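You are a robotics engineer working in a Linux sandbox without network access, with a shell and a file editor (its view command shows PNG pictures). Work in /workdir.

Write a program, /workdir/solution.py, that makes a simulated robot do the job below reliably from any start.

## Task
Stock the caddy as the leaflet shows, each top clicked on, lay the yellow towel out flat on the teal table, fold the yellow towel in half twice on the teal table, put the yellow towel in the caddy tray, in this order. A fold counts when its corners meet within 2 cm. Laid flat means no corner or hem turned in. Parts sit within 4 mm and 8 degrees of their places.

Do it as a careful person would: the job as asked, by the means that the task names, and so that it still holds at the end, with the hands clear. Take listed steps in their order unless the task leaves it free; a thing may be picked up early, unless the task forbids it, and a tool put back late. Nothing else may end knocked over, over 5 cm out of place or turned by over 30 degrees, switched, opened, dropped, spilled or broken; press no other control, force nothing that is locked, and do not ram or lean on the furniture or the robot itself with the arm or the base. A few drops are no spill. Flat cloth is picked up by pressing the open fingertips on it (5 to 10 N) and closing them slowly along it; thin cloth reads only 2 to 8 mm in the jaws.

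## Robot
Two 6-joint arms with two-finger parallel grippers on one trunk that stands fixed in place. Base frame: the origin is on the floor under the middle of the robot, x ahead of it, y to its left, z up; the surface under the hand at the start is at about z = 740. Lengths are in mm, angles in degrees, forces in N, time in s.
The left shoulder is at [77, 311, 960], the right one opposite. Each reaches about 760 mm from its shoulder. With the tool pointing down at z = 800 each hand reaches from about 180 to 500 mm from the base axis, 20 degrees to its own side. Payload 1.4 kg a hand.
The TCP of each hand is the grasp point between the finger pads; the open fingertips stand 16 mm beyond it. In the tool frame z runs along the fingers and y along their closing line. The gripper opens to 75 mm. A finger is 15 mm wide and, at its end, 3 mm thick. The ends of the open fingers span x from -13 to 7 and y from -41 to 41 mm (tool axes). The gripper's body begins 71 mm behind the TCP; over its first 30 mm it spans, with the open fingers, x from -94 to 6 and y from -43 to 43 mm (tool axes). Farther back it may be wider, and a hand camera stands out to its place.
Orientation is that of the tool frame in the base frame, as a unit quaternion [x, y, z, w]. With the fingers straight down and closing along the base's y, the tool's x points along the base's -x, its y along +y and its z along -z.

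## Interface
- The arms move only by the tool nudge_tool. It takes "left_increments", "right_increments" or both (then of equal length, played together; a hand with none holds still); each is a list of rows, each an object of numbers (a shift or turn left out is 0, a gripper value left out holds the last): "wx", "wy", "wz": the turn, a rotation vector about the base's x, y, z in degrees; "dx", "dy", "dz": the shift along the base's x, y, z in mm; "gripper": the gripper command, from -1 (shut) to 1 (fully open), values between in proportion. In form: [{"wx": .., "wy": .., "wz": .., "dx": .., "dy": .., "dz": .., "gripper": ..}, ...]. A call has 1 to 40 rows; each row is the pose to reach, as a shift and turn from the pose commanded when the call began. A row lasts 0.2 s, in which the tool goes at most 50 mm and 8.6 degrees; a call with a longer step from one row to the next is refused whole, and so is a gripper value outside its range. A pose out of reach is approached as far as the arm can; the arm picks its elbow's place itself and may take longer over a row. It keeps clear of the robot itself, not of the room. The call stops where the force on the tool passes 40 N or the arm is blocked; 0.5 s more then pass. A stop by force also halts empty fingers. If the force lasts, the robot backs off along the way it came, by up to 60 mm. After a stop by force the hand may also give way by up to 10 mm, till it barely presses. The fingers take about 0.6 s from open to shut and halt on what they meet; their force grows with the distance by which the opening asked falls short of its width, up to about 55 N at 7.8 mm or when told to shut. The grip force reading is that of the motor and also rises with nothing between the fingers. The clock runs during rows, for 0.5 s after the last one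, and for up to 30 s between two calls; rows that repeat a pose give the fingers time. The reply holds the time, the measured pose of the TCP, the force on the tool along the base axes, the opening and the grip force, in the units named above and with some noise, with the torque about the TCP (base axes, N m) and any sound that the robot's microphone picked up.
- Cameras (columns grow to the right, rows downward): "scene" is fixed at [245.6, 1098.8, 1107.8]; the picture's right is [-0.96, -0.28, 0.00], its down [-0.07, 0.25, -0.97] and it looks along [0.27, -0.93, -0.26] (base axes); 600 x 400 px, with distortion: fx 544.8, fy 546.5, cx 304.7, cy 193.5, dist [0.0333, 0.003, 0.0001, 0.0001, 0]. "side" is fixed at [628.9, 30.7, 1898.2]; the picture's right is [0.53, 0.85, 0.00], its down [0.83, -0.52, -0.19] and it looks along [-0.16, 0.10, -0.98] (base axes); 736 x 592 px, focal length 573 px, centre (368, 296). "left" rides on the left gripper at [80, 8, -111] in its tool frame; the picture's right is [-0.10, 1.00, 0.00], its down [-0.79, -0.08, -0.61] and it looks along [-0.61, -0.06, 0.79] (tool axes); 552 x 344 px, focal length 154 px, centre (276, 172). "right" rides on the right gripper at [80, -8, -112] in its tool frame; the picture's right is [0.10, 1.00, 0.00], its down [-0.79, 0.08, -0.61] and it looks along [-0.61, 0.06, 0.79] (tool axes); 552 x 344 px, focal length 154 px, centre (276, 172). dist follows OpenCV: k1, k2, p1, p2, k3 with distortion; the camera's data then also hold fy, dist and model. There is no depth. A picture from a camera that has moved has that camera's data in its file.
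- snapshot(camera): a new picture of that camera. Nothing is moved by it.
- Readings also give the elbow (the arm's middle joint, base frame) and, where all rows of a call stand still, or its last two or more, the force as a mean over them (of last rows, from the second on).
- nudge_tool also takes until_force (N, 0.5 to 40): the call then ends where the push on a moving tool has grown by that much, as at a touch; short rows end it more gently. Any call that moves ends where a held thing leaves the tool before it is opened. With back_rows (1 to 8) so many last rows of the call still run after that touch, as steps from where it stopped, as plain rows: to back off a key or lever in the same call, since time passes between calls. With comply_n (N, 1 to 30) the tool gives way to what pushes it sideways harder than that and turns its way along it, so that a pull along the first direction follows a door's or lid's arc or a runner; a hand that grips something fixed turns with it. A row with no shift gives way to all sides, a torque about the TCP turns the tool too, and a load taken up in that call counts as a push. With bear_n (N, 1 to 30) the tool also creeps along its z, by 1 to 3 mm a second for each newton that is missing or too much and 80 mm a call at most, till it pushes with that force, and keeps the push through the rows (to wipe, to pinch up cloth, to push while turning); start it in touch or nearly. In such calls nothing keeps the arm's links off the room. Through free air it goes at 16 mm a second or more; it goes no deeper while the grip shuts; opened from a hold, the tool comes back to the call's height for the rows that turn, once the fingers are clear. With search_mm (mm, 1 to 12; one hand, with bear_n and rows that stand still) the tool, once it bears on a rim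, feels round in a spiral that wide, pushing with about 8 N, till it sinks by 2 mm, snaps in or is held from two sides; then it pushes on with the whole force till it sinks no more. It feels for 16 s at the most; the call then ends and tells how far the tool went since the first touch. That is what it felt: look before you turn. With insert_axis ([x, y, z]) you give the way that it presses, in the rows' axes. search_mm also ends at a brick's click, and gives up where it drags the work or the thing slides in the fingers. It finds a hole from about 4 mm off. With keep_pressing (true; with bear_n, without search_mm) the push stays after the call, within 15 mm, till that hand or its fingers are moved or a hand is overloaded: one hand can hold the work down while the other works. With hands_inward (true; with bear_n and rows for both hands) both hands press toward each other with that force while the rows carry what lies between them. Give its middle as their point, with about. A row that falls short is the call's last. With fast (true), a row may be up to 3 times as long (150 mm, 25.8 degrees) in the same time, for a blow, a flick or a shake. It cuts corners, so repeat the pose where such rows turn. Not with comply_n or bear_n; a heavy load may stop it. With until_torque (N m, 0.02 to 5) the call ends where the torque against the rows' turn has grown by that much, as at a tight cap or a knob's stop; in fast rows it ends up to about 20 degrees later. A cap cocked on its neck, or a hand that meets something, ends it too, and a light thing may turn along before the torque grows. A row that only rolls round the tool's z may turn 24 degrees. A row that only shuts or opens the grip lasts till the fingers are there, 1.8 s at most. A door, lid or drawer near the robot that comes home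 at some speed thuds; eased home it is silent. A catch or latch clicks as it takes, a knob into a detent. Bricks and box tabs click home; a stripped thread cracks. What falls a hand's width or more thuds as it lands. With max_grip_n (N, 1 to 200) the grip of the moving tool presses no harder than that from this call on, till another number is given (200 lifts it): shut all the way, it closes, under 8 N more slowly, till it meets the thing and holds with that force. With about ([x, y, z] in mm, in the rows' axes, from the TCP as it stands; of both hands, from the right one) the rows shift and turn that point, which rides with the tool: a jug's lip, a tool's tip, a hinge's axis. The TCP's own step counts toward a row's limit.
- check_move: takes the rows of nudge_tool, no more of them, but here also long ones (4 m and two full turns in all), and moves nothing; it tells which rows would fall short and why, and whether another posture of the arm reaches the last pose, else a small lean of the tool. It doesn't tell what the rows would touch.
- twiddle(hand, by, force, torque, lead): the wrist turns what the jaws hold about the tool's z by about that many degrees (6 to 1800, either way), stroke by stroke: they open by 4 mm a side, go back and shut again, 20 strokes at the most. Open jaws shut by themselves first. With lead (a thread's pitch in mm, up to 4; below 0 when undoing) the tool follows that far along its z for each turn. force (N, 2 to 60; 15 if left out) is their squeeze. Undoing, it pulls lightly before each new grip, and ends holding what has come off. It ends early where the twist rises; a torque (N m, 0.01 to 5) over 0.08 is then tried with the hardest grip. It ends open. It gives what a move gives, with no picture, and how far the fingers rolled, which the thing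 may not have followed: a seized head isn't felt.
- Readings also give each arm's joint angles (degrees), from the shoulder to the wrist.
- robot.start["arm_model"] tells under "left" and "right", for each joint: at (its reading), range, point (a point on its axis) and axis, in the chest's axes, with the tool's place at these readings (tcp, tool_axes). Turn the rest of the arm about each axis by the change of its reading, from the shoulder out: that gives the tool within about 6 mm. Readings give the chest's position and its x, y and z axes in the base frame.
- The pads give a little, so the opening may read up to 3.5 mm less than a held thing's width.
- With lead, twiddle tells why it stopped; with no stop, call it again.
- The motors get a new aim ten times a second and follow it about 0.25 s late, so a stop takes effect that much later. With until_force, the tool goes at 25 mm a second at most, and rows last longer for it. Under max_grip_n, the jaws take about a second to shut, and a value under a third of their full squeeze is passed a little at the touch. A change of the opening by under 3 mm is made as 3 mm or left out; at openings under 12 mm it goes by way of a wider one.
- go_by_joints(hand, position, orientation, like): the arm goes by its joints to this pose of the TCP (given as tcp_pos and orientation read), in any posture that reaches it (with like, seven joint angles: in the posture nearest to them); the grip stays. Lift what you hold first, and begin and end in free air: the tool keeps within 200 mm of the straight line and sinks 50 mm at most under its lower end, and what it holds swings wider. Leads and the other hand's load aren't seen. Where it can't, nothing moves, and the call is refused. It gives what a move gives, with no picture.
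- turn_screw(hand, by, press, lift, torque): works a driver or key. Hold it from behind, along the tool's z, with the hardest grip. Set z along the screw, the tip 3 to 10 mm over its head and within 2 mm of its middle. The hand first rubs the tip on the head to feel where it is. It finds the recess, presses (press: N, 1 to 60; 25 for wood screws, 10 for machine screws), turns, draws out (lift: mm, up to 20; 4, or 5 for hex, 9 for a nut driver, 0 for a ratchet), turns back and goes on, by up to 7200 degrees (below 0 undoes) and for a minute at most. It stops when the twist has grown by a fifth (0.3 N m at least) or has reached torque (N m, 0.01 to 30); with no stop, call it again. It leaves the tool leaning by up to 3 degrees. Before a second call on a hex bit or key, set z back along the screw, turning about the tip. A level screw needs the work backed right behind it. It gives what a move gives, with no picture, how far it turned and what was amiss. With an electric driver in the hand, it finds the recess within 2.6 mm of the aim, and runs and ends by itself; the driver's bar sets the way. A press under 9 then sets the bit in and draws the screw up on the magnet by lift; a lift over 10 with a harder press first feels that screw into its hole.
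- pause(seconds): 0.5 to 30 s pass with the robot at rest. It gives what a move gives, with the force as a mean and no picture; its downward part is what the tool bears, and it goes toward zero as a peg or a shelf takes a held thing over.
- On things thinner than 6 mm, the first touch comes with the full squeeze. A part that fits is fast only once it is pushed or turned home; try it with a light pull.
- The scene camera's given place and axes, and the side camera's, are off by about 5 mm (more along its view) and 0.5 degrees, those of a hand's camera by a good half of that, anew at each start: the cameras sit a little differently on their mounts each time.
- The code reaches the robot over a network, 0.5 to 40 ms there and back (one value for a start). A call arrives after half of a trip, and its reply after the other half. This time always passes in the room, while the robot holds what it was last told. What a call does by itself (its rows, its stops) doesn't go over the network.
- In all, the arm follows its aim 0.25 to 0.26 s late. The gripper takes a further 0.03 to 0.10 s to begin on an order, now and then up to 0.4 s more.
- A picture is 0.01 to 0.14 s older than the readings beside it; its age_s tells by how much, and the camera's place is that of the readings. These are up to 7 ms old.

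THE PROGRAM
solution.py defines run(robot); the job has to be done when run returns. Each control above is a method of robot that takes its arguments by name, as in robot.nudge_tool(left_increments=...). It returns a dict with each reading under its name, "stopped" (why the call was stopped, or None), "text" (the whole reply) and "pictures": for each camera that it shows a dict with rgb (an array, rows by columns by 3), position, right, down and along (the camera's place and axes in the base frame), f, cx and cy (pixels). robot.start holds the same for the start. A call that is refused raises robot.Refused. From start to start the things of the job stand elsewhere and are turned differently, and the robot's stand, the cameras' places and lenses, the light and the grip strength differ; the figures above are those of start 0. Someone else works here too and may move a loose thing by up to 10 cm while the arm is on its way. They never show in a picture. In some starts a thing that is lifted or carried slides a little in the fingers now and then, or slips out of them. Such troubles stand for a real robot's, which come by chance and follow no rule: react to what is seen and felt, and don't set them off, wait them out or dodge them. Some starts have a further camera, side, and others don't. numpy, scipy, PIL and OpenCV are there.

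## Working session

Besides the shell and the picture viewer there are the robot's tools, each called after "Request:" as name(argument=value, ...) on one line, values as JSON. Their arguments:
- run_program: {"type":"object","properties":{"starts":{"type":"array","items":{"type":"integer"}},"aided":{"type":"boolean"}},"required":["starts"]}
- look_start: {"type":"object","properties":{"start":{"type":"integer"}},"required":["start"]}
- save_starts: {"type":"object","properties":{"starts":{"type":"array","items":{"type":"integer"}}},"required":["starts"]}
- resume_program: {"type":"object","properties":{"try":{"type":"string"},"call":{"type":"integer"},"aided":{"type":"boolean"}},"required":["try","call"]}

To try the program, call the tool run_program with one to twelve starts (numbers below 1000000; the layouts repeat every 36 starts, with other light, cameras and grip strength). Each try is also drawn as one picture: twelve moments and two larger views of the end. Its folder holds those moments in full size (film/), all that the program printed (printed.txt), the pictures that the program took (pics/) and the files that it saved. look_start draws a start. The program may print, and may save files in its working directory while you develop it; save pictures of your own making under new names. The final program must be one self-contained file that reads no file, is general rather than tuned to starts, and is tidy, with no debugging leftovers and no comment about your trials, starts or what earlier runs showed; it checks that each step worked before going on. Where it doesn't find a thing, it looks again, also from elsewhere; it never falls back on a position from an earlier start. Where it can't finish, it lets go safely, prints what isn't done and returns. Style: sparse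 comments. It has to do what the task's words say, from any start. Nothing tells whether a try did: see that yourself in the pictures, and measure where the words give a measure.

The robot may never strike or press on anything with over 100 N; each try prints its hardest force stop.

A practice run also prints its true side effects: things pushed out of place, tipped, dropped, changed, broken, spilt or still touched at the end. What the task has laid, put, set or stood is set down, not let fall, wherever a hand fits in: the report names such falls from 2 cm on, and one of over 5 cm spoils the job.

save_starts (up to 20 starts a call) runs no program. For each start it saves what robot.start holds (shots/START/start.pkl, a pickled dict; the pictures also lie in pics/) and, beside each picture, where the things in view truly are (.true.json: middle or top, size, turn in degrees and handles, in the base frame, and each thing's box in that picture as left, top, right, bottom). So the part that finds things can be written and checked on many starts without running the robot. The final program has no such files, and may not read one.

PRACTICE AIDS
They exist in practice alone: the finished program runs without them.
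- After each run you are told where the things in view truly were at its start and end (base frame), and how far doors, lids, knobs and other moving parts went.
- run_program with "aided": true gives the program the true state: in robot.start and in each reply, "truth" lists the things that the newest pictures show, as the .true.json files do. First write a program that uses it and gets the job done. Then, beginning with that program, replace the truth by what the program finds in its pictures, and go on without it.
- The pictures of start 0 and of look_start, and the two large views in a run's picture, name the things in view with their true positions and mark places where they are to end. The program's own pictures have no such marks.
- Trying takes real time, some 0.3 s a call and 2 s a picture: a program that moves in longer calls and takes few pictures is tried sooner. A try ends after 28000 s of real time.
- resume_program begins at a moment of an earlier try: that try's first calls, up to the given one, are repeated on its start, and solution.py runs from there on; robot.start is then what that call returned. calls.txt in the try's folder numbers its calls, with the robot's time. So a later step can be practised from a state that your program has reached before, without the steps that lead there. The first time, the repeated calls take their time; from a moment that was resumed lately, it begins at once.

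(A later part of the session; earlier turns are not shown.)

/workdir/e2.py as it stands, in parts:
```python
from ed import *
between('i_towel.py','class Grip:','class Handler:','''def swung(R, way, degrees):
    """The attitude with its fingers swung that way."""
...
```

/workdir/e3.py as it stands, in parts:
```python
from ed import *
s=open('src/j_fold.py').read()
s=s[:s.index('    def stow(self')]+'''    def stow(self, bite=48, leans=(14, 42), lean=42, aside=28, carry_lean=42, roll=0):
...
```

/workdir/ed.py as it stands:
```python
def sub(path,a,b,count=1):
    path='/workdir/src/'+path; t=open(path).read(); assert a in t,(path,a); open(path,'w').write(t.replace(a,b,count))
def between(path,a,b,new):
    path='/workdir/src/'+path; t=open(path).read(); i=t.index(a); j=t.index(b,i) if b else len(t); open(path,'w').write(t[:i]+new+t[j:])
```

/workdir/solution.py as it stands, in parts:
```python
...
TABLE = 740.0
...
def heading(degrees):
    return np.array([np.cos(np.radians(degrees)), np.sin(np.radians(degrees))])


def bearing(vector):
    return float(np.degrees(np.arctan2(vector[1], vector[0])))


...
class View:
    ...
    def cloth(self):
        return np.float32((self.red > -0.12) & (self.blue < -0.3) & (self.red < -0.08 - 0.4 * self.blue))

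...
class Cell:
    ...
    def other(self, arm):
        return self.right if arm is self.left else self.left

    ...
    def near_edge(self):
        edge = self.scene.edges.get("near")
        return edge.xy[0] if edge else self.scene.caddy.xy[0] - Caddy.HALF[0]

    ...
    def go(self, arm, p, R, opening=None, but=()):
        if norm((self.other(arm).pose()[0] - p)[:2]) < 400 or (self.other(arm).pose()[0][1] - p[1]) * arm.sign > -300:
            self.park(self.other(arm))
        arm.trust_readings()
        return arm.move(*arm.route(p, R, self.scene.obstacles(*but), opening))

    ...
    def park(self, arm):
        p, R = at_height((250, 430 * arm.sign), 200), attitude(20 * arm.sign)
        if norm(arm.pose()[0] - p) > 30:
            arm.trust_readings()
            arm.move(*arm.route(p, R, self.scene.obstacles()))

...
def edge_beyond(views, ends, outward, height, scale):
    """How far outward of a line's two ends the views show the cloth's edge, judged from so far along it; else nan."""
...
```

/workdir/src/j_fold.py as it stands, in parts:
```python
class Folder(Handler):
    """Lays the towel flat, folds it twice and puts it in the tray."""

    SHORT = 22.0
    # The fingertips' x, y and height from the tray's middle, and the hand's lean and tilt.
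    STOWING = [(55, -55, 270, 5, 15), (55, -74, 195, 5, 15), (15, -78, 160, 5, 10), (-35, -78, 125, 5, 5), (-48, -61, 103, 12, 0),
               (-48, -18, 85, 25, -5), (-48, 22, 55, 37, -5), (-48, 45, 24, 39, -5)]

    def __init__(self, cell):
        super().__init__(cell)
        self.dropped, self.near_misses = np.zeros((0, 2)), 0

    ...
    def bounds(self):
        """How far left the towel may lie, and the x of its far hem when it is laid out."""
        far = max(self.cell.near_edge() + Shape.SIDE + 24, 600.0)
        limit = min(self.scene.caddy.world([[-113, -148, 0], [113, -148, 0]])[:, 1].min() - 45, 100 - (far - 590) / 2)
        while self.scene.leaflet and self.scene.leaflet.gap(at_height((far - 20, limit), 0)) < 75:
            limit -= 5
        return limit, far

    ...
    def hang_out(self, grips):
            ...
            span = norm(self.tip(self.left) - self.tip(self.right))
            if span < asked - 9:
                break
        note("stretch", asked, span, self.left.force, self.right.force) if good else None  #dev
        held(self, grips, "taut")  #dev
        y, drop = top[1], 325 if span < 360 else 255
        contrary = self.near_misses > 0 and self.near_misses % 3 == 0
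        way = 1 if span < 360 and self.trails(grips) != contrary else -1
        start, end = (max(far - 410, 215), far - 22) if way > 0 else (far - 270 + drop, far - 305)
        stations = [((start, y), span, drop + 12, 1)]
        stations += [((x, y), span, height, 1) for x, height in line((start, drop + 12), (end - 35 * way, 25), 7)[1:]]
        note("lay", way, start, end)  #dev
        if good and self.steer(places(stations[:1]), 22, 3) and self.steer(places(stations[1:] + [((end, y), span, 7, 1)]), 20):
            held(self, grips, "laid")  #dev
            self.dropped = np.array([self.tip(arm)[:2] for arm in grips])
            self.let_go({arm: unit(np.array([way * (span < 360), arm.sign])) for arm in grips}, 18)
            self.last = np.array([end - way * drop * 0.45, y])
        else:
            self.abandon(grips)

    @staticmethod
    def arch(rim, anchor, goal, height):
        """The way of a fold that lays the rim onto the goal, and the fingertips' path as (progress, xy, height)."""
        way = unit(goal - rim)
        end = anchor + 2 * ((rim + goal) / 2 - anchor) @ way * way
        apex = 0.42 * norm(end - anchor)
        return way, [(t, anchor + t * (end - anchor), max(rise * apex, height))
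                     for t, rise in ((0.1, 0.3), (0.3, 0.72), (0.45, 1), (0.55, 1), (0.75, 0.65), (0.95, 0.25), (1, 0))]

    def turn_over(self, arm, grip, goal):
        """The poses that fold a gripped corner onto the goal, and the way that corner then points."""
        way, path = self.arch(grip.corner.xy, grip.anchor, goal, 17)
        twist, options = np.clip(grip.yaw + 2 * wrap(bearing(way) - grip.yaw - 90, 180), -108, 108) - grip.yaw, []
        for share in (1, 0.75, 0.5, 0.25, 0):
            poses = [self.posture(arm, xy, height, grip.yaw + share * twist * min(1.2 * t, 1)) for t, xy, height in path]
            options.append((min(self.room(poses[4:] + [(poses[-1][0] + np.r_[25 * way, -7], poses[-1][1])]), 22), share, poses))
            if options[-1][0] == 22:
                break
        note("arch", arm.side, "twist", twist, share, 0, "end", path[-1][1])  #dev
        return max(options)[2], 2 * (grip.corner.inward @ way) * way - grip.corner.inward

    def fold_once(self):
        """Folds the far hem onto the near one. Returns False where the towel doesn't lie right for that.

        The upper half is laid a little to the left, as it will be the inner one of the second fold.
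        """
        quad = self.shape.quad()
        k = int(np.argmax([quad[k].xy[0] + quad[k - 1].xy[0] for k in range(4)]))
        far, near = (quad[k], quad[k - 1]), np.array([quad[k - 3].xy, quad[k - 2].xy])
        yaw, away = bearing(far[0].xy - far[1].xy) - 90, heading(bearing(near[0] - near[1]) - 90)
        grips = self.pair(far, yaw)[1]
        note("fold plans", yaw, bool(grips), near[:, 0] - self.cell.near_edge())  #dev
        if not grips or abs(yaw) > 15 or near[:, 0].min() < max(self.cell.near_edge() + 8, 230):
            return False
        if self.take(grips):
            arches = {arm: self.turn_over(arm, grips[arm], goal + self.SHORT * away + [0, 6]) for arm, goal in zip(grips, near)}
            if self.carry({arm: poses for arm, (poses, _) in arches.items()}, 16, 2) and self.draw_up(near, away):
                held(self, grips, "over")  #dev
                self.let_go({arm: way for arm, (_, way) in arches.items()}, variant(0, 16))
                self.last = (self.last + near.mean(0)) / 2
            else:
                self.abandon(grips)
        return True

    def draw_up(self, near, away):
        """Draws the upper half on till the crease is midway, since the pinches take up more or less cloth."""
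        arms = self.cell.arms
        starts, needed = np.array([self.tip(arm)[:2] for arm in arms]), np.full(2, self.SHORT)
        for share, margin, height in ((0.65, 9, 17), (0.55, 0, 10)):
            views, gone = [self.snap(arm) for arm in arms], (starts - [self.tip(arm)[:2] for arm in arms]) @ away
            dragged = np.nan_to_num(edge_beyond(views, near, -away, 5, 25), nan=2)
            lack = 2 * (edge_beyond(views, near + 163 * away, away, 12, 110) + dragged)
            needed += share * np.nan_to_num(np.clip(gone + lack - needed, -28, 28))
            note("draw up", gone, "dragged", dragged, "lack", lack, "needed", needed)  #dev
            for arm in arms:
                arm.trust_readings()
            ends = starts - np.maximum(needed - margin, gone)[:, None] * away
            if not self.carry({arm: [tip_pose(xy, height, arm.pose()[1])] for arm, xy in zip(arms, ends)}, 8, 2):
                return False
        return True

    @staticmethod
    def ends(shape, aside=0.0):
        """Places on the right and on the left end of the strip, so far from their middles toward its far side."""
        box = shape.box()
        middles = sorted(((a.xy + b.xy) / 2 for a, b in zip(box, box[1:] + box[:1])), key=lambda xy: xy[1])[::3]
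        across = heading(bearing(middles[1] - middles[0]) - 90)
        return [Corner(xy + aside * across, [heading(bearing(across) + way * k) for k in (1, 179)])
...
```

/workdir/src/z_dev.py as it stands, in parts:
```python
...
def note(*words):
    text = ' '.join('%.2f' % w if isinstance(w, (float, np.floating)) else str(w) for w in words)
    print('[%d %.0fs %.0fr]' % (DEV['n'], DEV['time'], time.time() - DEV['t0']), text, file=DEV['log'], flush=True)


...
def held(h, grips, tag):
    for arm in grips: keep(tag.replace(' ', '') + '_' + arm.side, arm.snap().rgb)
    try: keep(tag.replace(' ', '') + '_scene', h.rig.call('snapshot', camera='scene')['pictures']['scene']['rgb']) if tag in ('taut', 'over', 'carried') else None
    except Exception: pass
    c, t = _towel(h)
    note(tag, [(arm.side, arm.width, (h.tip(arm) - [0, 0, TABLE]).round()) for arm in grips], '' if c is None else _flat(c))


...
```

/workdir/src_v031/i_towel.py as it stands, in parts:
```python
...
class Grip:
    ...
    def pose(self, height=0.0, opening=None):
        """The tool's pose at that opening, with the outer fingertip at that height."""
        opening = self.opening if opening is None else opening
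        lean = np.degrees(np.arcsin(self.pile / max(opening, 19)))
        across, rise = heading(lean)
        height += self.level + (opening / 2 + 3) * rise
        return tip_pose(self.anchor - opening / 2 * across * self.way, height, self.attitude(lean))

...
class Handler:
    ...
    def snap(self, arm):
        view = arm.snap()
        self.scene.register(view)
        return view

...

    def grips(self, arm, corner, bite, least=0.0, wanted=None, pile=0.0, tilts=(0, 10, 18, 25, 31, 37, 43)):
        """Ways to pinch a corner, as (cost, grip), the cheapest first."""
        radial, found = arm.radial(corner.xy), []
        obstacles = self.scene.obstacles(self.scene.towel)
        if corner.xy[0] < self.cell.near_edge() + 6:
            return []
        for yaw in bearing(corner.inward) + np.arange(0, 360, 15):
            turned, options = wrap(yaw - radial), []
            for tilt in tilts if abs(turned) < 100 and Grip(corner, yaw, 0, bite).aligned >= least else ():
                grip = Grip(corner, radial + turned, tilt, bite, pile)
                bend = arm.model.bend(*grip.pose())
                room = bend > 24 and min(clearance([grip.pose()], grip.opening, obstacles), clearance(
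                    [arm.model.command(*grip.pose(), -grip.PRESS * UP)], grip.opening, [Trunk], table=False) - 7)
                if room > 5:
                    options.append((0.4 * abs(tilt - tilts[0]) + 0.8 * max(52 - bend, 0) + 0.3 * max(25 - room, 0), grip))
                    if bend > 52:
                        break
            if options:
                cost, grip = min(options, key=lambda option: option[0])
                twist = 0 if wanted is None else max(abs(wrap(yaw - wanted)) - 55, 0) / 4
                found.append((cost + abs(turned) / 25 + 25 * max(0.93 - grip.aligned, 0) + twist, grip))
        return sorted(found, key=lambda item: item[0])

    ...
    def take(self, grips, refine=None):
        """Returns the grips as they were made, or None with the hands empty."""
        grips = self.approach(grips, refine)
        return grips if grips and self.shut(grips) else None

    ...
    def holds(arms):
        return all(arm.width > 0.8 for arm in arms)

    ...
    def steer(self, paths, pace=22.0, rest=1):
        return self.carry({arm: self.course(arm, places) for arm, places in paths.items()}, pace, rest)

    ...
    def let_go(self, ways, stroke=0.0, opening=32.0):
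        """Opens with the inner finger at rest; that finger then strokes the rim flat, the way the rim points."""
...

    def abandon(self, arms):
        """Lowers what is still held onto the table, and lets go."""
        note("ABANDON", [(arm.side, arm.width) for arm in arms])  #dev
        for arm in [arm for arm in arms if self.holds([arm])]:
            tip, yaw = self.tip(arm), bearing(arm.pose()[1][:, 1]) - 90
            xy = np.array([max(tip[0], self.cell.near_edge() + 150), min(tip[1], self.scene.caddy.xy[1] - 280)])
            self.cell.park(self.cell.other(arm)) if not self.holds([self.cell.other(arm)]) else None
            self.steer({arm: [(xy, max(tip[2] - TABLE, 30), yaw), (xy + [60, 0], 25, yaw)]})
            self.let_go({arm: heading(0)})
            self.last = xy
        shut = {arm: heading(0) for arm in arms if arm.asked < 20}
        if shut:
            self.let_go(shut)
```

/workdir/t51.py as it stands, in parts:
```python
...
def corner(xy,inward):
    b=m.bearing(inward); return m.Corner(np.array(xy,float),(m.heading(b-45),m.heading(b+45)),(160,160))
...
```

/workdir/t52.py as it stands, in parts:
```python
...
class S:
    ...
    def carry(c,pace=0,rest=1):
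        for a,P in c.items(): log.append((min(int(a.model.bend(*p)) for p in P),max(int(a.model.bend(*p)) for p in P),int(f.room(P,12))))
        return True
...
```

```bash
cd /workdir; cp -r src src_v032; cat > e33.py <<'EOF'
from ed import *
between('j_fold.py','''        if self.take(grips):
            arches =''','''    @staticmethod
    def ends(''','''        if self.take(grips):
            ways = self.lay_over(grips, near, away)
            if ways:
                held(self, grips, "over")  #dev
                self.let_go(ways)
                self.last = (self.last + near.mean(0)) / 2
            else:
                self.abandon(grips)
        return True

    def lay_over(self, grips, near, away):
        """Lays the upper half down, and again till the crease is midway, since the pinches take up more or less cloth.

        It is lifted each time, as it would else drag the lower half along. Returns the ways the corners point.
        """
        short, dragged, back = np.full(2, self.SHORT), np.full(2, 2.0), {}
        for _ in range(3):
            arches = {arm: self.turn_over(arm, grips[arm], goal + gap * away + [0, 6]) for arm, goal, gap in zip(grips, near, short)}
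            if not self.carry({arm: back[arm] + poses[4:] if back else poses for arm, (poses, _) in arches.items()}, 16, 2):
                return None
            views = [self.snap(arm) for arm in grips]
            hem, crease = edge_beyond(views, near, -away, 5, 25), edge_beyond(views, near + 163 * away, away, 12, 110)
            dragged = np.where(np.isnan(hem), dragged, hem)
            lack = 2 * (np.where(np.isnan(crease), crease[::-1], crease) + dragged)
            lack = np.where(np.isnan(lack), short, lack)
            note("lay over", short, "hem", hem, "crease", crease, "lack", lack)  #dev
            held(self, [], "laid over")  #dev
            if lack.max() < 6:
                break
            short, back = short - np.clip(0.85 * lack, -8, 30), {arm: poses[5:3:-1] for arm, (poses, _) in arches.items()}
        return {arm: way for arm, (_, way) in arches.items()}

''')
sub('j_fold.py','SHORT = 22.0','SHORT = 16.0')
sub('j_fold.py','self.arch(grip.corner.xy, grip.anchor, goal, 17)','self.arch(grip.corner.xy, grip.anchor, goal, 11)')
sub('j_fold.py','far - 305)','far - 318)')
sub('j_fold.py','100 - (far - 590) / 2)','100)')
sub('i_towel.py','31, 37, 43))','31, 37, 43, 47))')
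sub('i_towel.py','return all(arm.width > 0.8 for arm in arms)','return all(arm.width > 0.4 and arm.asked < 20 for arm in arms)')
between('i_towel.py','    def abandon(',None,'''    def abandon(self, arms):
        """Lowers what is still held onto the table with one hand, and lets go."""
        note("ABANDON", [(arm.side, arm.width) for arm in arms])  #dev
        holding = [arm for arm in arms if self.holds([arm])][-1:]
        free = {arm: heading(0) for arm in arms if arm not in holding}
        if free:
            self.let_go(free)
        for arm in holding:
            self.cell.park(self.cell.other(arm))
            tip, yaw = self.tip(arm), bearing(arm.pose()[1][:, 1]) - 90
            xy = np.array([max(tip[0], self.cell.near_edge() + 150), min(tip[1], self.scene.caddy.xy[1] - 280)])
            self.steer({arm: [(xy, max(tip[2] - TABLE, 30), yaw), (xy + [60, 0], 15, yaw)]})
            self.let_go({arm: heading(0)})
            self.last = xy
''')
EOF
python3 e33.py; python3 build.py; python3 -m py_compile solution.py; grep -n "def held" -A8 src/z_dev.py | head -12; cat t52.py | head -40
```

```text
115:def held(h, grips, tag):
116-    for arm in grips: keep(tag.replace(' ', '') + '_' + arm.side, arm.snap().rgb)
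117-    try: keep(tag.replace(' ', '') + '_scene', h.rig.call('snapshot', camera='scene')['pictures']['scene']['rgb']) if tag in ('taut', 'over', 'carried') else None
118-    except Exception: pass
119-    c, t = _towel(h)
120-    note(tag, [(arm.side, arm.width, (h.tip(arm) - [0, 0, TABLE]).round()) for arm in grips], '' if c is None else _flat(c))
121-
122-
123-def show(h, tag):
from geo import *
class S:
    def __init__(s,c,w,h,rot=0):
        u,v=m.heading(rot),m.heading(rot+90); s.outline=np.array([c+a*w/2*u+b*h/2*v for a,b in((-1,-1),(1,-1),(1,1),(-1,1))]); s.area=w*h; s.centre=np.array(c)
    box=m.Shape.box
for cx,cy in LAY:
    f=folder(cx,cy); limit,far=f.bounds(); out=[(cx,cy),int(limit),int(far)]
    log=[]
    def carry(c,pace=0,rest=1):
        for a,P in c.items(): log.append((min(int(a.model.bend(*p)) for p in P),max(int(a.model.bend(*p)) for p in P),int(f.room(P,12))))
        return True
    f.carry=carry; f.slip_off=lambda *a,**k:None; f.take_one=lambda arm,o,r=None:(log.append('y%d t%d'%(o[0][1].yaw,o[0][1].tilt)),o[0][1])[1] if o else log.append('NONE')
    m.held=lambda *a:None; f.snap=lambda a:None; f.cell.recheck_caddy=lambda v:None
    f.shape=S(np.array([far-250,limit-185.]),168,334); f.last=f.shape.centre; f.draw_aside(); c=f.last
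    f.shape=S(c,168,334); f.fold_again()
    f.shape=S(c+[0,82],168,172); f.stow(); print(*out,c.round(),log)
```

Request:
run_program(starts=[94,141,76,99,100,87,85,74,73,77,79,80], aided=true)

```text
start 94: the program ran to its end; ended at 259 s after 175 calls; force stops 0; side effects: none; picture: runs/033_start94/film.png
truly, at the start (base frame, mm): wax tin middle [407.0, -58.0, 760.0], turned 60.0 degrees; wax applicator middle [583.0, -83.0, 759.0], turned -60.0 degrees; polish bottle middle [314.0, -51.0, 789.0], turned -20.0 degrees; wax tin lid middle [593.0, -193.0, 746.0], turned -128.0 degrees; polish cap middle [310.0, -177.0, 750.0], turned -24.0 degrees; applicator grip middle [337.0, -277.0, 754.0], turned -151.0 degrees; yellow towel middle [380.0, -392.0, 763.0], its own corners [[392.0, -392.0, 743.0], [316.0, -500.0, 750.0], [433.0, -476.0, 764.0], [470.0, -283.0, 743.0]], 28% lying open; teal table top [591.0, -150.0, 740.0], turned -90.0 degrees; caddy tray top [420.0, 190.0, 748.0], turned -90.0 degrees; waxing caddy middle [420.0, 155.0, 755.0], turned -90.0 degrees
truly, at the end (base frame, mm): wax tin middle [348.0, 42.0, 780.0], turned 61.0 degrees; wax applicator middle [420.0, 43.0, 767.0], turned -11.0 degrees; polish bottle middle [491.0, 43.0, 797.0], turned 3.0 degrees; wax tin lid middle [593.0, -193.0, 746.0], turned -128.0 degrees; polish cap middle [491.0, 43.0, 842.0], turned 7.0 degrees; applicator grip middle [420.0, 43.0, 790.0], turned -79.0 degrees; yellow towel middle [380.0, -392.0, 763.0], its own corners [[392.0, -392.0, 743.0], [316.0, -500.0, 750.0], [433.0, -476.0, 764.0], [470.0, -283.0, 743.0]], 28% lying open; teal table top [591.0, -150.0, 740.0], turned -90.0 degrees; caddy tray top [420.0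, 190.0, 748.0], turned -90.0 degrees; waxing caddy middle [420.0, 155.0, 755.0], turned -90.0 degrees
Not done: stock the caddy; lay the towel flat, fold it twice and put it in the tray (the tin is not to be found).

start 141: the program ran to its end; ended at 574 s after 356 calls; force stops 0; side effects: none; picture: runs/033_start141/film.png
truly, at the start (base frame, mm): wax tin middle [313.0, -196.0, 760.0], turned -124.0 degrees; wax applicator middle [382.0, 8.0, 759.0], turned 13.0 degrees; polish bottle middle [637.0, -39.0, 789.0], turned 74.0 degrees; wax tin lid middle [530.0, -22.0, 746.0], turned 145.0 degrees; polish cap middle [412.0, -78.0, 750.0], turned 92.0 degrees; applicator grip middle [581.0, -192.0, 754.0], turned 132.0 degrees; yellow towel middle [387.0, -390.0, 764.0], its own corners [[395.0, -380.0, 743.0], [287.0, -489.0, 743.0], [416.0, -470.0, 776.0], [474.0, -279.0, 743.0]], 28% lying open; teal table top [591.0, -100.0, 740.0], turned -90.0 degrees; caddy tray top [420.0, 240.0, 748.0], turned -90.0 degrees; waxing caddy middle [420.0, 205.0, 755.0], turned -90.0 degrees
truly, at the end (base frame, mm): wax tin middle [349.0, 92.0, 768.0], turned -96.0 degrees; wax applicator middle [420.0, 92.0, 767.0], turned 24.0 degrees; polish bottle middle [492.0, 93.0, 797.0], turned 126.0 degrees; wax tin lid middle [349.0, 92.0, 784.0], turned 100.0 degrees; polish cap middle [492.0, 93.0, 842.0], turned 114.0 degrees; applicator grip middle [420.0, 92.0, 790.0], turned -159.0 degrees; yellow towel middle [399.0, 231.0, 764.0], its own corners [[350.0, 331.0, 760.0], [341.0, 321.0, 767.0], [344.0, 320.0, 751.0], [351.0, 329.0, 752.0]], 24% lying open; teal table top [591.0, -100.0, 740.0], turned -90.0 degrees; caddy tray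 top [420.0, 240.0, 748.0], turned -90.0 degrees; waxing caddy middle [420.0, 205.0, 755.0], turned -90.0 degrees

start 76: the program ran to its end; ended at 478 s after 313 calls; force stops 0; side effects: none; picture: runs/033_start76/film.png
truly, at the start (base frame, mm): wax tin middle [393.0, -69.0, 760.0], turned 145.0 degrees; wax applicator middle [433.0, 62.0, 759.0], turned 13.0 degrees; polish bottle middle [515.0, 84.0, 789.0], turned -35.0 degrees; wax tin lid middle [542.0, -6.0, 746.0], turned -95.0 degrees; polish cap middle [662.0, -65.0, 750.0], turned 154.0 degrees; applicator grip middle [641.0, 38.0, 754.0], turned -167.0 degrees; yellow towel middle [506.0, -260.0, 758.0], its own corners [[504.0, -254.0, 743.0], [470.0, -413.0, 743.0], [637.0, -328.0, 743.0], [534.0, -105.0, 743.0]], 39% lying open; teal table top [641.0, 0.0, 740.0], turned -90.0 degrees; caddy tray top [470.0, 340.0, 748.0], turned -90.0 degrees; waxing caddy middle [470.0, 305.0, 755.0], turned -90.0 degrees
truly, at the end (base frame, mm): wax tin middle [398.0, 193.0, 768.0], turned 146.0 degrees; wax applicator middle [470.0, 192.0, 767.0], turned 46.0 degrees; polish bottle middle [542.0, 193.0, 797.0], turned -23.0 degrees; wax tin lid middle [398.0, 193.0, 784.0], turned -125.0 degrees; polish cap middle [542.0, 193.0, 842.0], turned -150.0 degrees; applicator grip middle [470.0, 192.0, 790.0], turned -159.0 degrees; yellow towel middle [461.0, 332.0, 763.0], its own corners [[397.0, 415.0, 769.0], [390.0, 425.0, 756.0], [392.0, 424.0, 751.0], [409.0, 412.0, 751.0]], 24% lying open; teal table top [641.0, 0.0, 740.0], turned -90.0 degrees; caddy tray top [470.0, 340.0, 748.0], turned -90.0 degrees; waxing caddy middle [470.0, 305.0, 755.0], turned -90.0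 degrees

start 99: the program ran to its end; ended at 615 s after 370 calls; force stops 0; side effects: none; picture: runs/033_start99/film.png
truly, at the start (base frame, mm): wax tin middle [556.0, 148.0, 760.0], turned -15.0 degrees; wax applicator middle [419.0, -24.0, 759.0], turned -153.0 degrees; polish bottle middle [722.0, 80.0, 789.0], turned -124.0 degrees; wax tin lid middle [589.0, 34.0, 746.0], turned -99.0 degrees; polish cap middle [365.0, 111.0, 750.0], turned 121.0 degrees; applicator grip middle [450.0, 59.0, 754.0], turned -23.0 degrees; yellow towel middle [555.0, -204.0, 761.0], its own corners [[564.0, -210.0, 743.0], [430.0, -293.0, 753.0], [583.0, -288.0, 780.0], [653.0, -107.0, 743.0]], 31% lying open; teal table top [641.0, 50.0, 740.0], turned -90.0 degrees; caddy tray top [470.0, 390.0, 748.0], turned -90.0 degrees; waxing caddy middle [470.0, 355.0, 755.0], turned -90.0 degrees
truly, at the end (base frame, mm): wax tin middle [397.0, 242.0, 768.0], turned -23.0 degrees; wax applicator middle [470.0, 243.0, 767.0], turned -118.0 degrees; polish bottle middle [541.0, 242.0, 797.0], turned -140.0 degrees; wax tin lid middle [397.0, 242.0, 784.0], turned -22.0 degrees; polish cap middle [541.0, 242.0, 842.0], turned 146.0 degrees; applicator grip middle [470.0, 243.0, 790.0], turned 1.0 degrees; yellow towel middle [458.0, 381.0, 765.0], its own corners [[394.0, 461.0, 751.0], [385.0, 460.0, 774.0], [397.0, 472.0, 763.0], [391.0, 470.0, 760.0]], 23% lying open; teal table top [641.0, 50.0, 740.0], turned -90.0 degrees; caddy tray top [470.0, 390.0, 748.0], turned -90.0 degrees; waxing caddy middle [470.0, 355.0, 755.0], turned -90.0 degrees

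start 100: the program ran to its end; ended at 215 s after 153 calls; force stops 0; side effects: none; picture: runs/033_start100/film.png
truly, at the start (base frame, mm): wax tin middle [520.0, 41.0, 760.0], turned -135.0 degrees; wax applicator middle [696.0, 161.0, 759.0], turned 65.0 degrees; polish bottle middle [519.0, 116.0, 789.0], turned -3.0 degrees; wax tin lid middle [645.0, 68.0, 746.0], turned 35.0 degrees; polish cap middle [353.0, 130.0, 750.0], turned -150.0 degrees; applicator grip middle [417.0, 77.0, 754.0], turned -79.0 degrees; yellow towel middle [548.0, -212.0, 762.0], its own corners [[556.0, -207.0, 743.0], [444.0, -321.0, 751.0], [592.0, -291.0, 788.0], [632.0, -100.0, 743.0]], 30% lying open; teal table top [641.0, 50.0, 740.0], turned -90.0 degrees; caddy tray top [470.0, 390.0, 748.0], turned -90.0 degrees; waxing caddy middle [470.0, 355.0, 755.0], turned -90.0 degrees
truly, at the end (base frame, mm): wax tin middle [398.0, 243.0, 768.0], turned -120.0 degrees; wax applicator middle [470.0, 243.0, 767.0], turned 56.0 degrees; polish bottle middle [541.0, 242.0, 797.0], turned 12.0 degrees; wax tin lid middle [731.0, 105.0, 746.0], turned 35.0 degrees; polish cap middle [541.0, 242.0, 842.0], turned -127.0 degrees; applicator grip middle [470.0, 243.0, 790.0], turned -56.0 degrees; yellow towel middle [548.0, -212.0, 762.0], its own corners [[556.0, -207.0, 743.0], [444.0, -321.0, 751.0], [592.0, -291.0, 788.0], [632.0, -100.0, 743.0]], 30% lying open; teal table top [641.0, 50.0, 740.0], turned -90.0 degrees; caddy tray top [470.0, 390.0, 748.0], turned -90.0 degrees; waxing caddy middle [470.0, 355.0, 755.0], turned -90.0 degrees
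Not done: stock the caddy; lay the towel flat, fold it twice and put it in the tray (the lid is out of reach).

start 87: the program ran to its end; ended at 744 s after 459 calls; force stops 0; side effects: none; picture: runs/033_start87/film.png
truly, at the start (base frame, mm): wax tin middle [472.0, -56.0, 760.0], turned 91.0 degrees; wax applicator middle [279.0, -165.0, 759.0], turned 37.0 degrees; polish bottle middle [356.0, -88.0, 789.0], turned 84.0 degrees; wax tin lid middle [443.0, -169.0, 746.0], turned 59.0 degrees; polish cap middle [534.0, -95.0, 750.0], turned 118.0 degrees; applicator grip middle [206.0, -72.0, 754.0], turned 10.0 degrees; yellow towel middle [350.0, -427.0, 763.0], its own corners [[351.0, -413.0, 743.0], [307.0, -553.0, 746.0], [431.0, -504.0, 765.0], [407.0, -286.0, 743.0]], 32% lying open; teal table top [491.0, -150.0, 740.0], turned -90.0 degrees; caddy tray top [320.0, 190.0, 748.0], turned -90.0 degrees; waxing caddy middle [320.0, 155.0, 755.0], turned -90.0 degrees; leaflet middle [624.0, 262.0, 873.0], turned -92.0 degrees
truly, at the end (base frame, mm): wax tin middle [247.0, 43.0, 768.0], turned 33.0 degrees; wax applicator middle [320.0, 43.0, 767.0], turned 71.0 degrees; polish bottle middle [392.0, 43.0, 797.0], turned 99.0 degrees; wax tin lid middle [247.0, 43.0, 784.0], turned 96.0 degrees; polish cap middle [392.0, 43.0, 842.0], turned 174.0 degrees; applicator grip middle [320.0, 43.0, 790.0], turned -67.0 degrees; yellow towel middle [361.0, -218.0, 746.0], its own corners [[284.0, -373.0, 756.0], [279.0, -381.0, 743.0], [283.0, -55.0, 743.0], [286.0, -57.0, 749.0]], 52% lying open; teal table top [491.0, -150.0, 740.0], turned -90.0 degrees; caddy tray top [320.0, 190.0, 748.0], turned -90.0 degrees;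 waxing caddy middle [320.0, 155.0, 755.0], turned -90.0 degrees; leaflet middle [624.0, 262.0, 873.0], turned -92.0 degrees
Not done: lay the towel flat, fold it twice and put it in the tray (the towel would not come out right).

start 85: the program ran to its end; ended at 538 s after 358 calls; force stops 0; side effects: none; picture: runs/033_start85/film.png
truly, at the start (base frame, mm): wax tin middle [335.0, -140.0, 760.0], turned -82.0 degrees; wax applicator middle [399.0, -56.0, 759.0], turned 151.0 degrees; polish bottle middle [533.0, 64.0, 789.0], turned 152.0 degrees; wax tin lid middle [230.0, -164.0, 746.0], turned -88.0 degrees; polish cap middle [348.0, 12.0, 750.0], turned -69.0 degrees; applicator grip middle [198.0, 9.0, 754.0], turned 105.0 degrees; yellow towel middle [349.0, -399.0, 760.0], its own corners [[350.0, -399.0, 742.0], [284.0, -537.0, 743.0], [421.0, -486.0, 743.0], [407.0, -257.0, 743.0]], 35% lying open; teal table top [491.0, -100.0, 740.0], turned -90.0 degrees; caddy tray top [320.0, 240.0, 748.0], turned -90.0 degrees; waxing caddy middle [320.0, 205.0, 755.0], turned -90.0 degrees
truly, at the end (base frame, mm): wax tin middle [249.0, 92.0, 768.0], turned -87.0 degrees; wax applicator middle [321.0, 91.0, 767.0], turned 172.0 degrees; polish bottle middle [392.0, 93.0, 797.0], turned 147.0 degrees; wax tin lid middle [249.0, 92.0, 784.0], turned -123.0 degrees; polish cap middle [392.0, 93.0, 842.0], turned -56.0 degrees; applicator grip middle [321.0, 91.0, 790.0], turned 100.0 degrees; yellow towel middle [312.0, 235.0, 765.0], its own corners [[221.0, 306.0, 766.0], [237.0, 322.0, 751.0], [238.0, 301.0, 754.0], [244.0, 298.0, 750.0]], 25% lying open; teal table top [491.0, -100.0, 740.0], turned -90.0 degrees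; caddy tray top [320.0, 240.0, 748.0], turned -90.0 degrees; waxing caddy middle [320.0, 205.0, 755.0], turned -90.0 degrees; leaflet middle [606.0, 338.0, 873.0], turned -83.0 degrees

start 74: the program ran to its end; ended at 557 s after 327 calls; force stops 0; side effects: none; picture: runs/033_start74/film.png
truly, at the start (base frame, mm): wax tin middle [636.0, -157.0, 760.0], turned -37.0 degrees; wax applicator middle [383.0, -191.0, 759.0], turned 64.0 degrees; polish bottle middle [556.0, 4.0, 789.0], turned -73.0 degrees; wax tin lid middle [475.0, -114.0, 746.0], turned 28.0 degrees; polish cap middle [345.0, -83.0, 750.0], turned -77.0 degrees; applicator grip middle [573.0, -86.0, 754.0], turned -3.0 degrees; yellow towel middle [450.0, -425.0, 761.0], its own corners [[450.0, -418.0, 742.0], [383.0, -529.0, 764.0], [519.0, -501.0, 770.0], [494.0, -282.0, 743.0]], 34% lying open; teal table top [541.0, -150.0, 740.0], turned -90.0 degrees; caddy tray top [370.0, 190.0, 748.0], turned -90.0 degrees; waxing caddy middle [370.0, 155.0, 755.0], turned -90.0 degrees
truly, at the end (base frame, mm): wax tin middle [298.0, 42.0, 768.0], turned 42.0 degrees; wax applicator middle [370.0, 42.0, 767.0], turned 80.0 degrees; polish bottle middle [443.0, 42.0, 797.0], turned -76.0 degrees; wax tin lid middle [298.0, 42.0, 784.0], turned -49.0 degrees; polish cap middle [443.0, 42.0, 842.0], turned -57.0 degrees; applicator grip middle [370.0, 42.0, 790.0], turned 69.0 degrees; yellow towel middle [353.0, 177.0, 764.0], its own corners [[289.0, 262.0, 751.0], [284.0, 266.0, 771.0], [295.0, 275.0, 759.0], [299.0, 266.0, 756.0]], 24% lying open; teal table top [541.0, -150.0, 740.0], turned -90.0 degrees; caddy tray top [370.0, 190.0, 748.0], turned -90.0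 degrees; waxing caddy middle [370.0, 155.0, 755.0], turned -90.0 degrees

start 73: the program ran to its end; ended at 472 s after 310 calls; force stops 0; side effects: none; picture: runs/033_start73/film.png
truly, at the start (base frame, mm): wax tin middle [453.0, -47.0, 760.0], turned 180.0 degrees; wax applicator middle [251.0, 84.0, 759.0], turned 173.0 degrees; polish bottle middle [398.0, 85.0, 789.0], turned -176.0 degrees; wax tin lid middle [370.0, -4.0, 746.0], turned 10.0 degrees; polish cap middle [296.0, 28.0, 750.0], turned 14.0 degrees; applicator grip middle [491.0, 131.0, 754.0], turned -27.0 degrees; yellow towel middle [350.0, -308.0, 762.0], its own corners [[354.0, -295.0, 743.0], [233.0, -405.0, 755.0], [391.0, -390.0, 783.0], [445.0, -209.0, 744.0]], 29% lying open; teal table top [491.0, 0.0, 740.0], turned -90.0 degrees; caddy tray top [320.0, 340.0, 748.0], turned -90.0 degrees; waxing caddy middle [320.0, 305.0, 755.0], turned -90.0 degrees
truly, at the end (base frame, mm): wax tin middle [248.0, 193.0, 768.0], turned 147.0 degrees; wax applicator middle [320.0, 193.0, 767.0], turned 108.0 degrees; polish bottle middle [392.0, 193.0, 797.0], turned -162.0 degrees; wax tin lid middle [248.0, 193.0, 784.0], turned 57.0 degrees; polish cap middle [392.0, 193.0, 842.0], turned 45.0 degrees; applicator grip middle [320.0, 193.0, 790.0], turned -118.0 degrees; yellow towel middle [307.0, 334.0, 764.0], its own corners [[246.0, 420.0, 751.0], [242.0, 430.0, 754.0], [230.0, 418.0, 765.0], [243.0, 403.0, 750.0]], 24% lying open; teal table top [491.0, 0.0, 740.0], turned -90.0 degrees; caddy tray top [320.0, 340.0, 748.0], turned -90.0 degrees; waxing caddy middle [320.0, 305.0, 755.0], turned -90.0 degrees; leaflet middle [600.0, 447.0, 873.0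], turned -93.0 degrees

start 77: the program ran to its end; ended at 481 s after 305 calls; force stops 0; side effects: none; picture: runs/033_start77/film.png
truly, at the start (base frame, mm): wax tin middle [319.0, 152.0, 760.0], turned 83.0 degrees; wax applicator middle [598.0, 13.0, 759.0], turned 107.0 degrees; polish bottle middle [521.0, 123.0, 789.0], turned 114.0 degrees; wax tin lid middle [391.0, 65.0, 746.0], turned 131.0 degrees; polish cap middle [359.0, -47.0, 750.0], turned 43.0 degrees; applicator grip middle [391.0, 166.0, 754.0], turned 180.0 degrees; yellow towel middle [450.0, -236.0, 762.0], its own corners [[446.0, -222.0, 743.0], [428.0, -378.0, 743.0], [548.0, -271.0, 767.0], [436.0, -70.0, 743.0]], 32% lying open; teal table top [541.0, 50.0, 740.0], turned -90.0 degrees; caddy tray top [370.0, 390.0, 748.0], turned -90.0 degrees; waxing caddy middle [370.0, 355.0, 755.0], turned -90.0 degrees; leaflet middle [611.0, 411.0, 873.0], turned -95.0 degrees
truly, at the end (base frame, mm): wax tin middle [298.0, 241.0, 768.0], turned 70.0 degrees; wax applicator middle [370.0, 243.0, 767.0], turned 124.0 degrees; polish bottle middle [441.0, 242.0, 797.0], turned 126.0 degrees; wax tin lid middle [298.0, 241.0, 784.0], turned 153.0 degrees; polish cap middle [441.0, 242.0, 842.0], turned 84.0 degrees; applicator grip middle [370.0, 243.0, 790.0], turned 116.0 degrees; yellow towel middle [364.0, 384.0, 765.0], its own corners [[287.0, 470.0, 760.0], [291.0, 470.0, 751.0], [303.0, 462.0, 751.0], [292.0, 449.0, 751.0]], 23% lying open; teal table top [541.0, 50.0, 740.0], turned -90.0 degrees; caddy tray top [370.0, 390.0, 748.0], turned -90.0 degrees; waxing caddy middle [370.0, 355.0, 755.0], turned -90.0 degrees; leaflet middle [611.0,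 411.0, 873.0], turned -95.0 degrees

start 79: the program ran to its end; ended at 467 s after 310 calls; force stops 0; side effects: none; picture: runs/033_start79/film.png
truly, at the start (base frame, mm): wax tin middle [394.0, 32.0, 760.0], turned -52.0 degrees; wax applicator middle [280.0, 151.0, 759.0], turned -40.0 degrees; polish bottle middle [549.0, 256.0, 789.0], turned -49.0 degrees; wax tin lid middle [450.0, 152.0, 746.0], turned -160.0 degrees; polish cap middle [611.0, 76.0, 750.0], turned -17.0 degrees; applicator grip middle [264.0, -33.0, 754.0], turned -142.0 degrees; yellow towel middle [475.0, -224.0, 761.0], its own corners [[482.0, -221.0, 743.0], [380.0, -344.0, 743.0], [544.0, -301.0, 782.0], [561.0, -112.0, 743.0]], 33% lying open; teal table top [541.0, 50.0, 740.0], turned -90.0 degrees; caddy tray top [370.0, 390.0, 748.0], turned -90.0 degrees; waxing caddy middle [370.0, 355.0, 755.0], turned -90.0 degrees
truly, at the end (base frame, mm): wax tin middle [299.0, 242.0, 768.0], turned -55.0 degrees; wax applicator middle [370.0, 243.0, 767.0], turned 20.0 degrees; polish bottle middle [443.0, 242.0, 797.0], turned -53.0 degrees; wax tin lid middle [299.0, 242.0, 784.0], turned -138.0 degrees; polish cap middle [443.0, 242.0, 842.0], turned 0.0 degrees; applicator grip middle [370.0, 243.0, 790.0], turned -93.0 degrees; yellow towel middle [356.0, 378.0, 765.0], its own corners [[300.0, 477.0, 762.0], [305.0, 475.0, 769.0], [292.0, 466.0, 751.0], [304.0, 475.0, 756.0]], 22% lying open; teal table top [541.0, 50.0, 740.0], turned -90.0 degrees; caddy tray top [370.0, 390.0, 748.0], turned -90.0 degrees; waxing caddy middle [370.0, 355.0, 755.0], turned -90.0 degrees

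start 80: the program ran to its end; ended at 631 s after 381 calls; force stops 0; side effects: none; picture: runs/033_start80/film.png
truly, at the start (base frame, mm): wax tin middle [455.0, 94.0, 760.0], turned 22.0 degrees; wax applicator middle [610.0, -48.0, 759.0], turned 108.0 degrees; polish bottle middle [539.0, -49.0, 789.0], turned -11.0 degrees; wax tin lid middle [643.0, 107.0, 746.0], turned 119.0 degrees; polish cap middle [296.0, 126.0, 750.0], turned -32.0 degrees; applicator grip middle [380.0, 73.0, 754.0], turned 77.0 degrees; yellow towel middle [407.0, -285.0, 760.0], its own corners [[409.0, -284.0, 743.0], [323.0, -419.0, 743.0], [527.0, -294.0, 746.0], [469.0, -142.0, 743.0]], 37% lying open; teal table top [591.0, 0.0, 740.0], turned -90.0 degrees; caddy tray top [420.0, 340.0, 748.0], turned -90.0 degrees; waxing caddy middle [420.0, 305.0, 755.0], turned -90.0 degrees
truly, at the end (base frame, mm): wax tin middle [348.0, 193.0, 768.0], turned -1.0 degrees; wax applicator middle [420.0, 192.0, 767.0], turned 175.0 degrees; polish bottle middle [492.0, 193.0, 797.0], turned 41.0 degrees; wax tin lid middle [348.0, 193.0, 784.0], turned 120.0 degrees; polish cap middle [492.0, 193.0, 842.0], turned 35.0 degrees; applicator grip middle [420.0, 192.0, 790.0], turned 96.0 degrees; yellow towel middle [409.0, 332.0, 764.0], its own corners [[339.0, 418.0, 768.0], [352.0, 424.0, 758.0], [353.0, 422.0, 751.0], [344.0, 414.0, 751.0]], 24% lying open; teal table top [591.0, 0.0, 740.0], turned -90.0 degrees; caddy tray top [420.0, 340.0, 748.0], turned -90.0 degrees; waxing caddy middle [420.0, 305.0, 755.0], turned -90.0 degrees
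```

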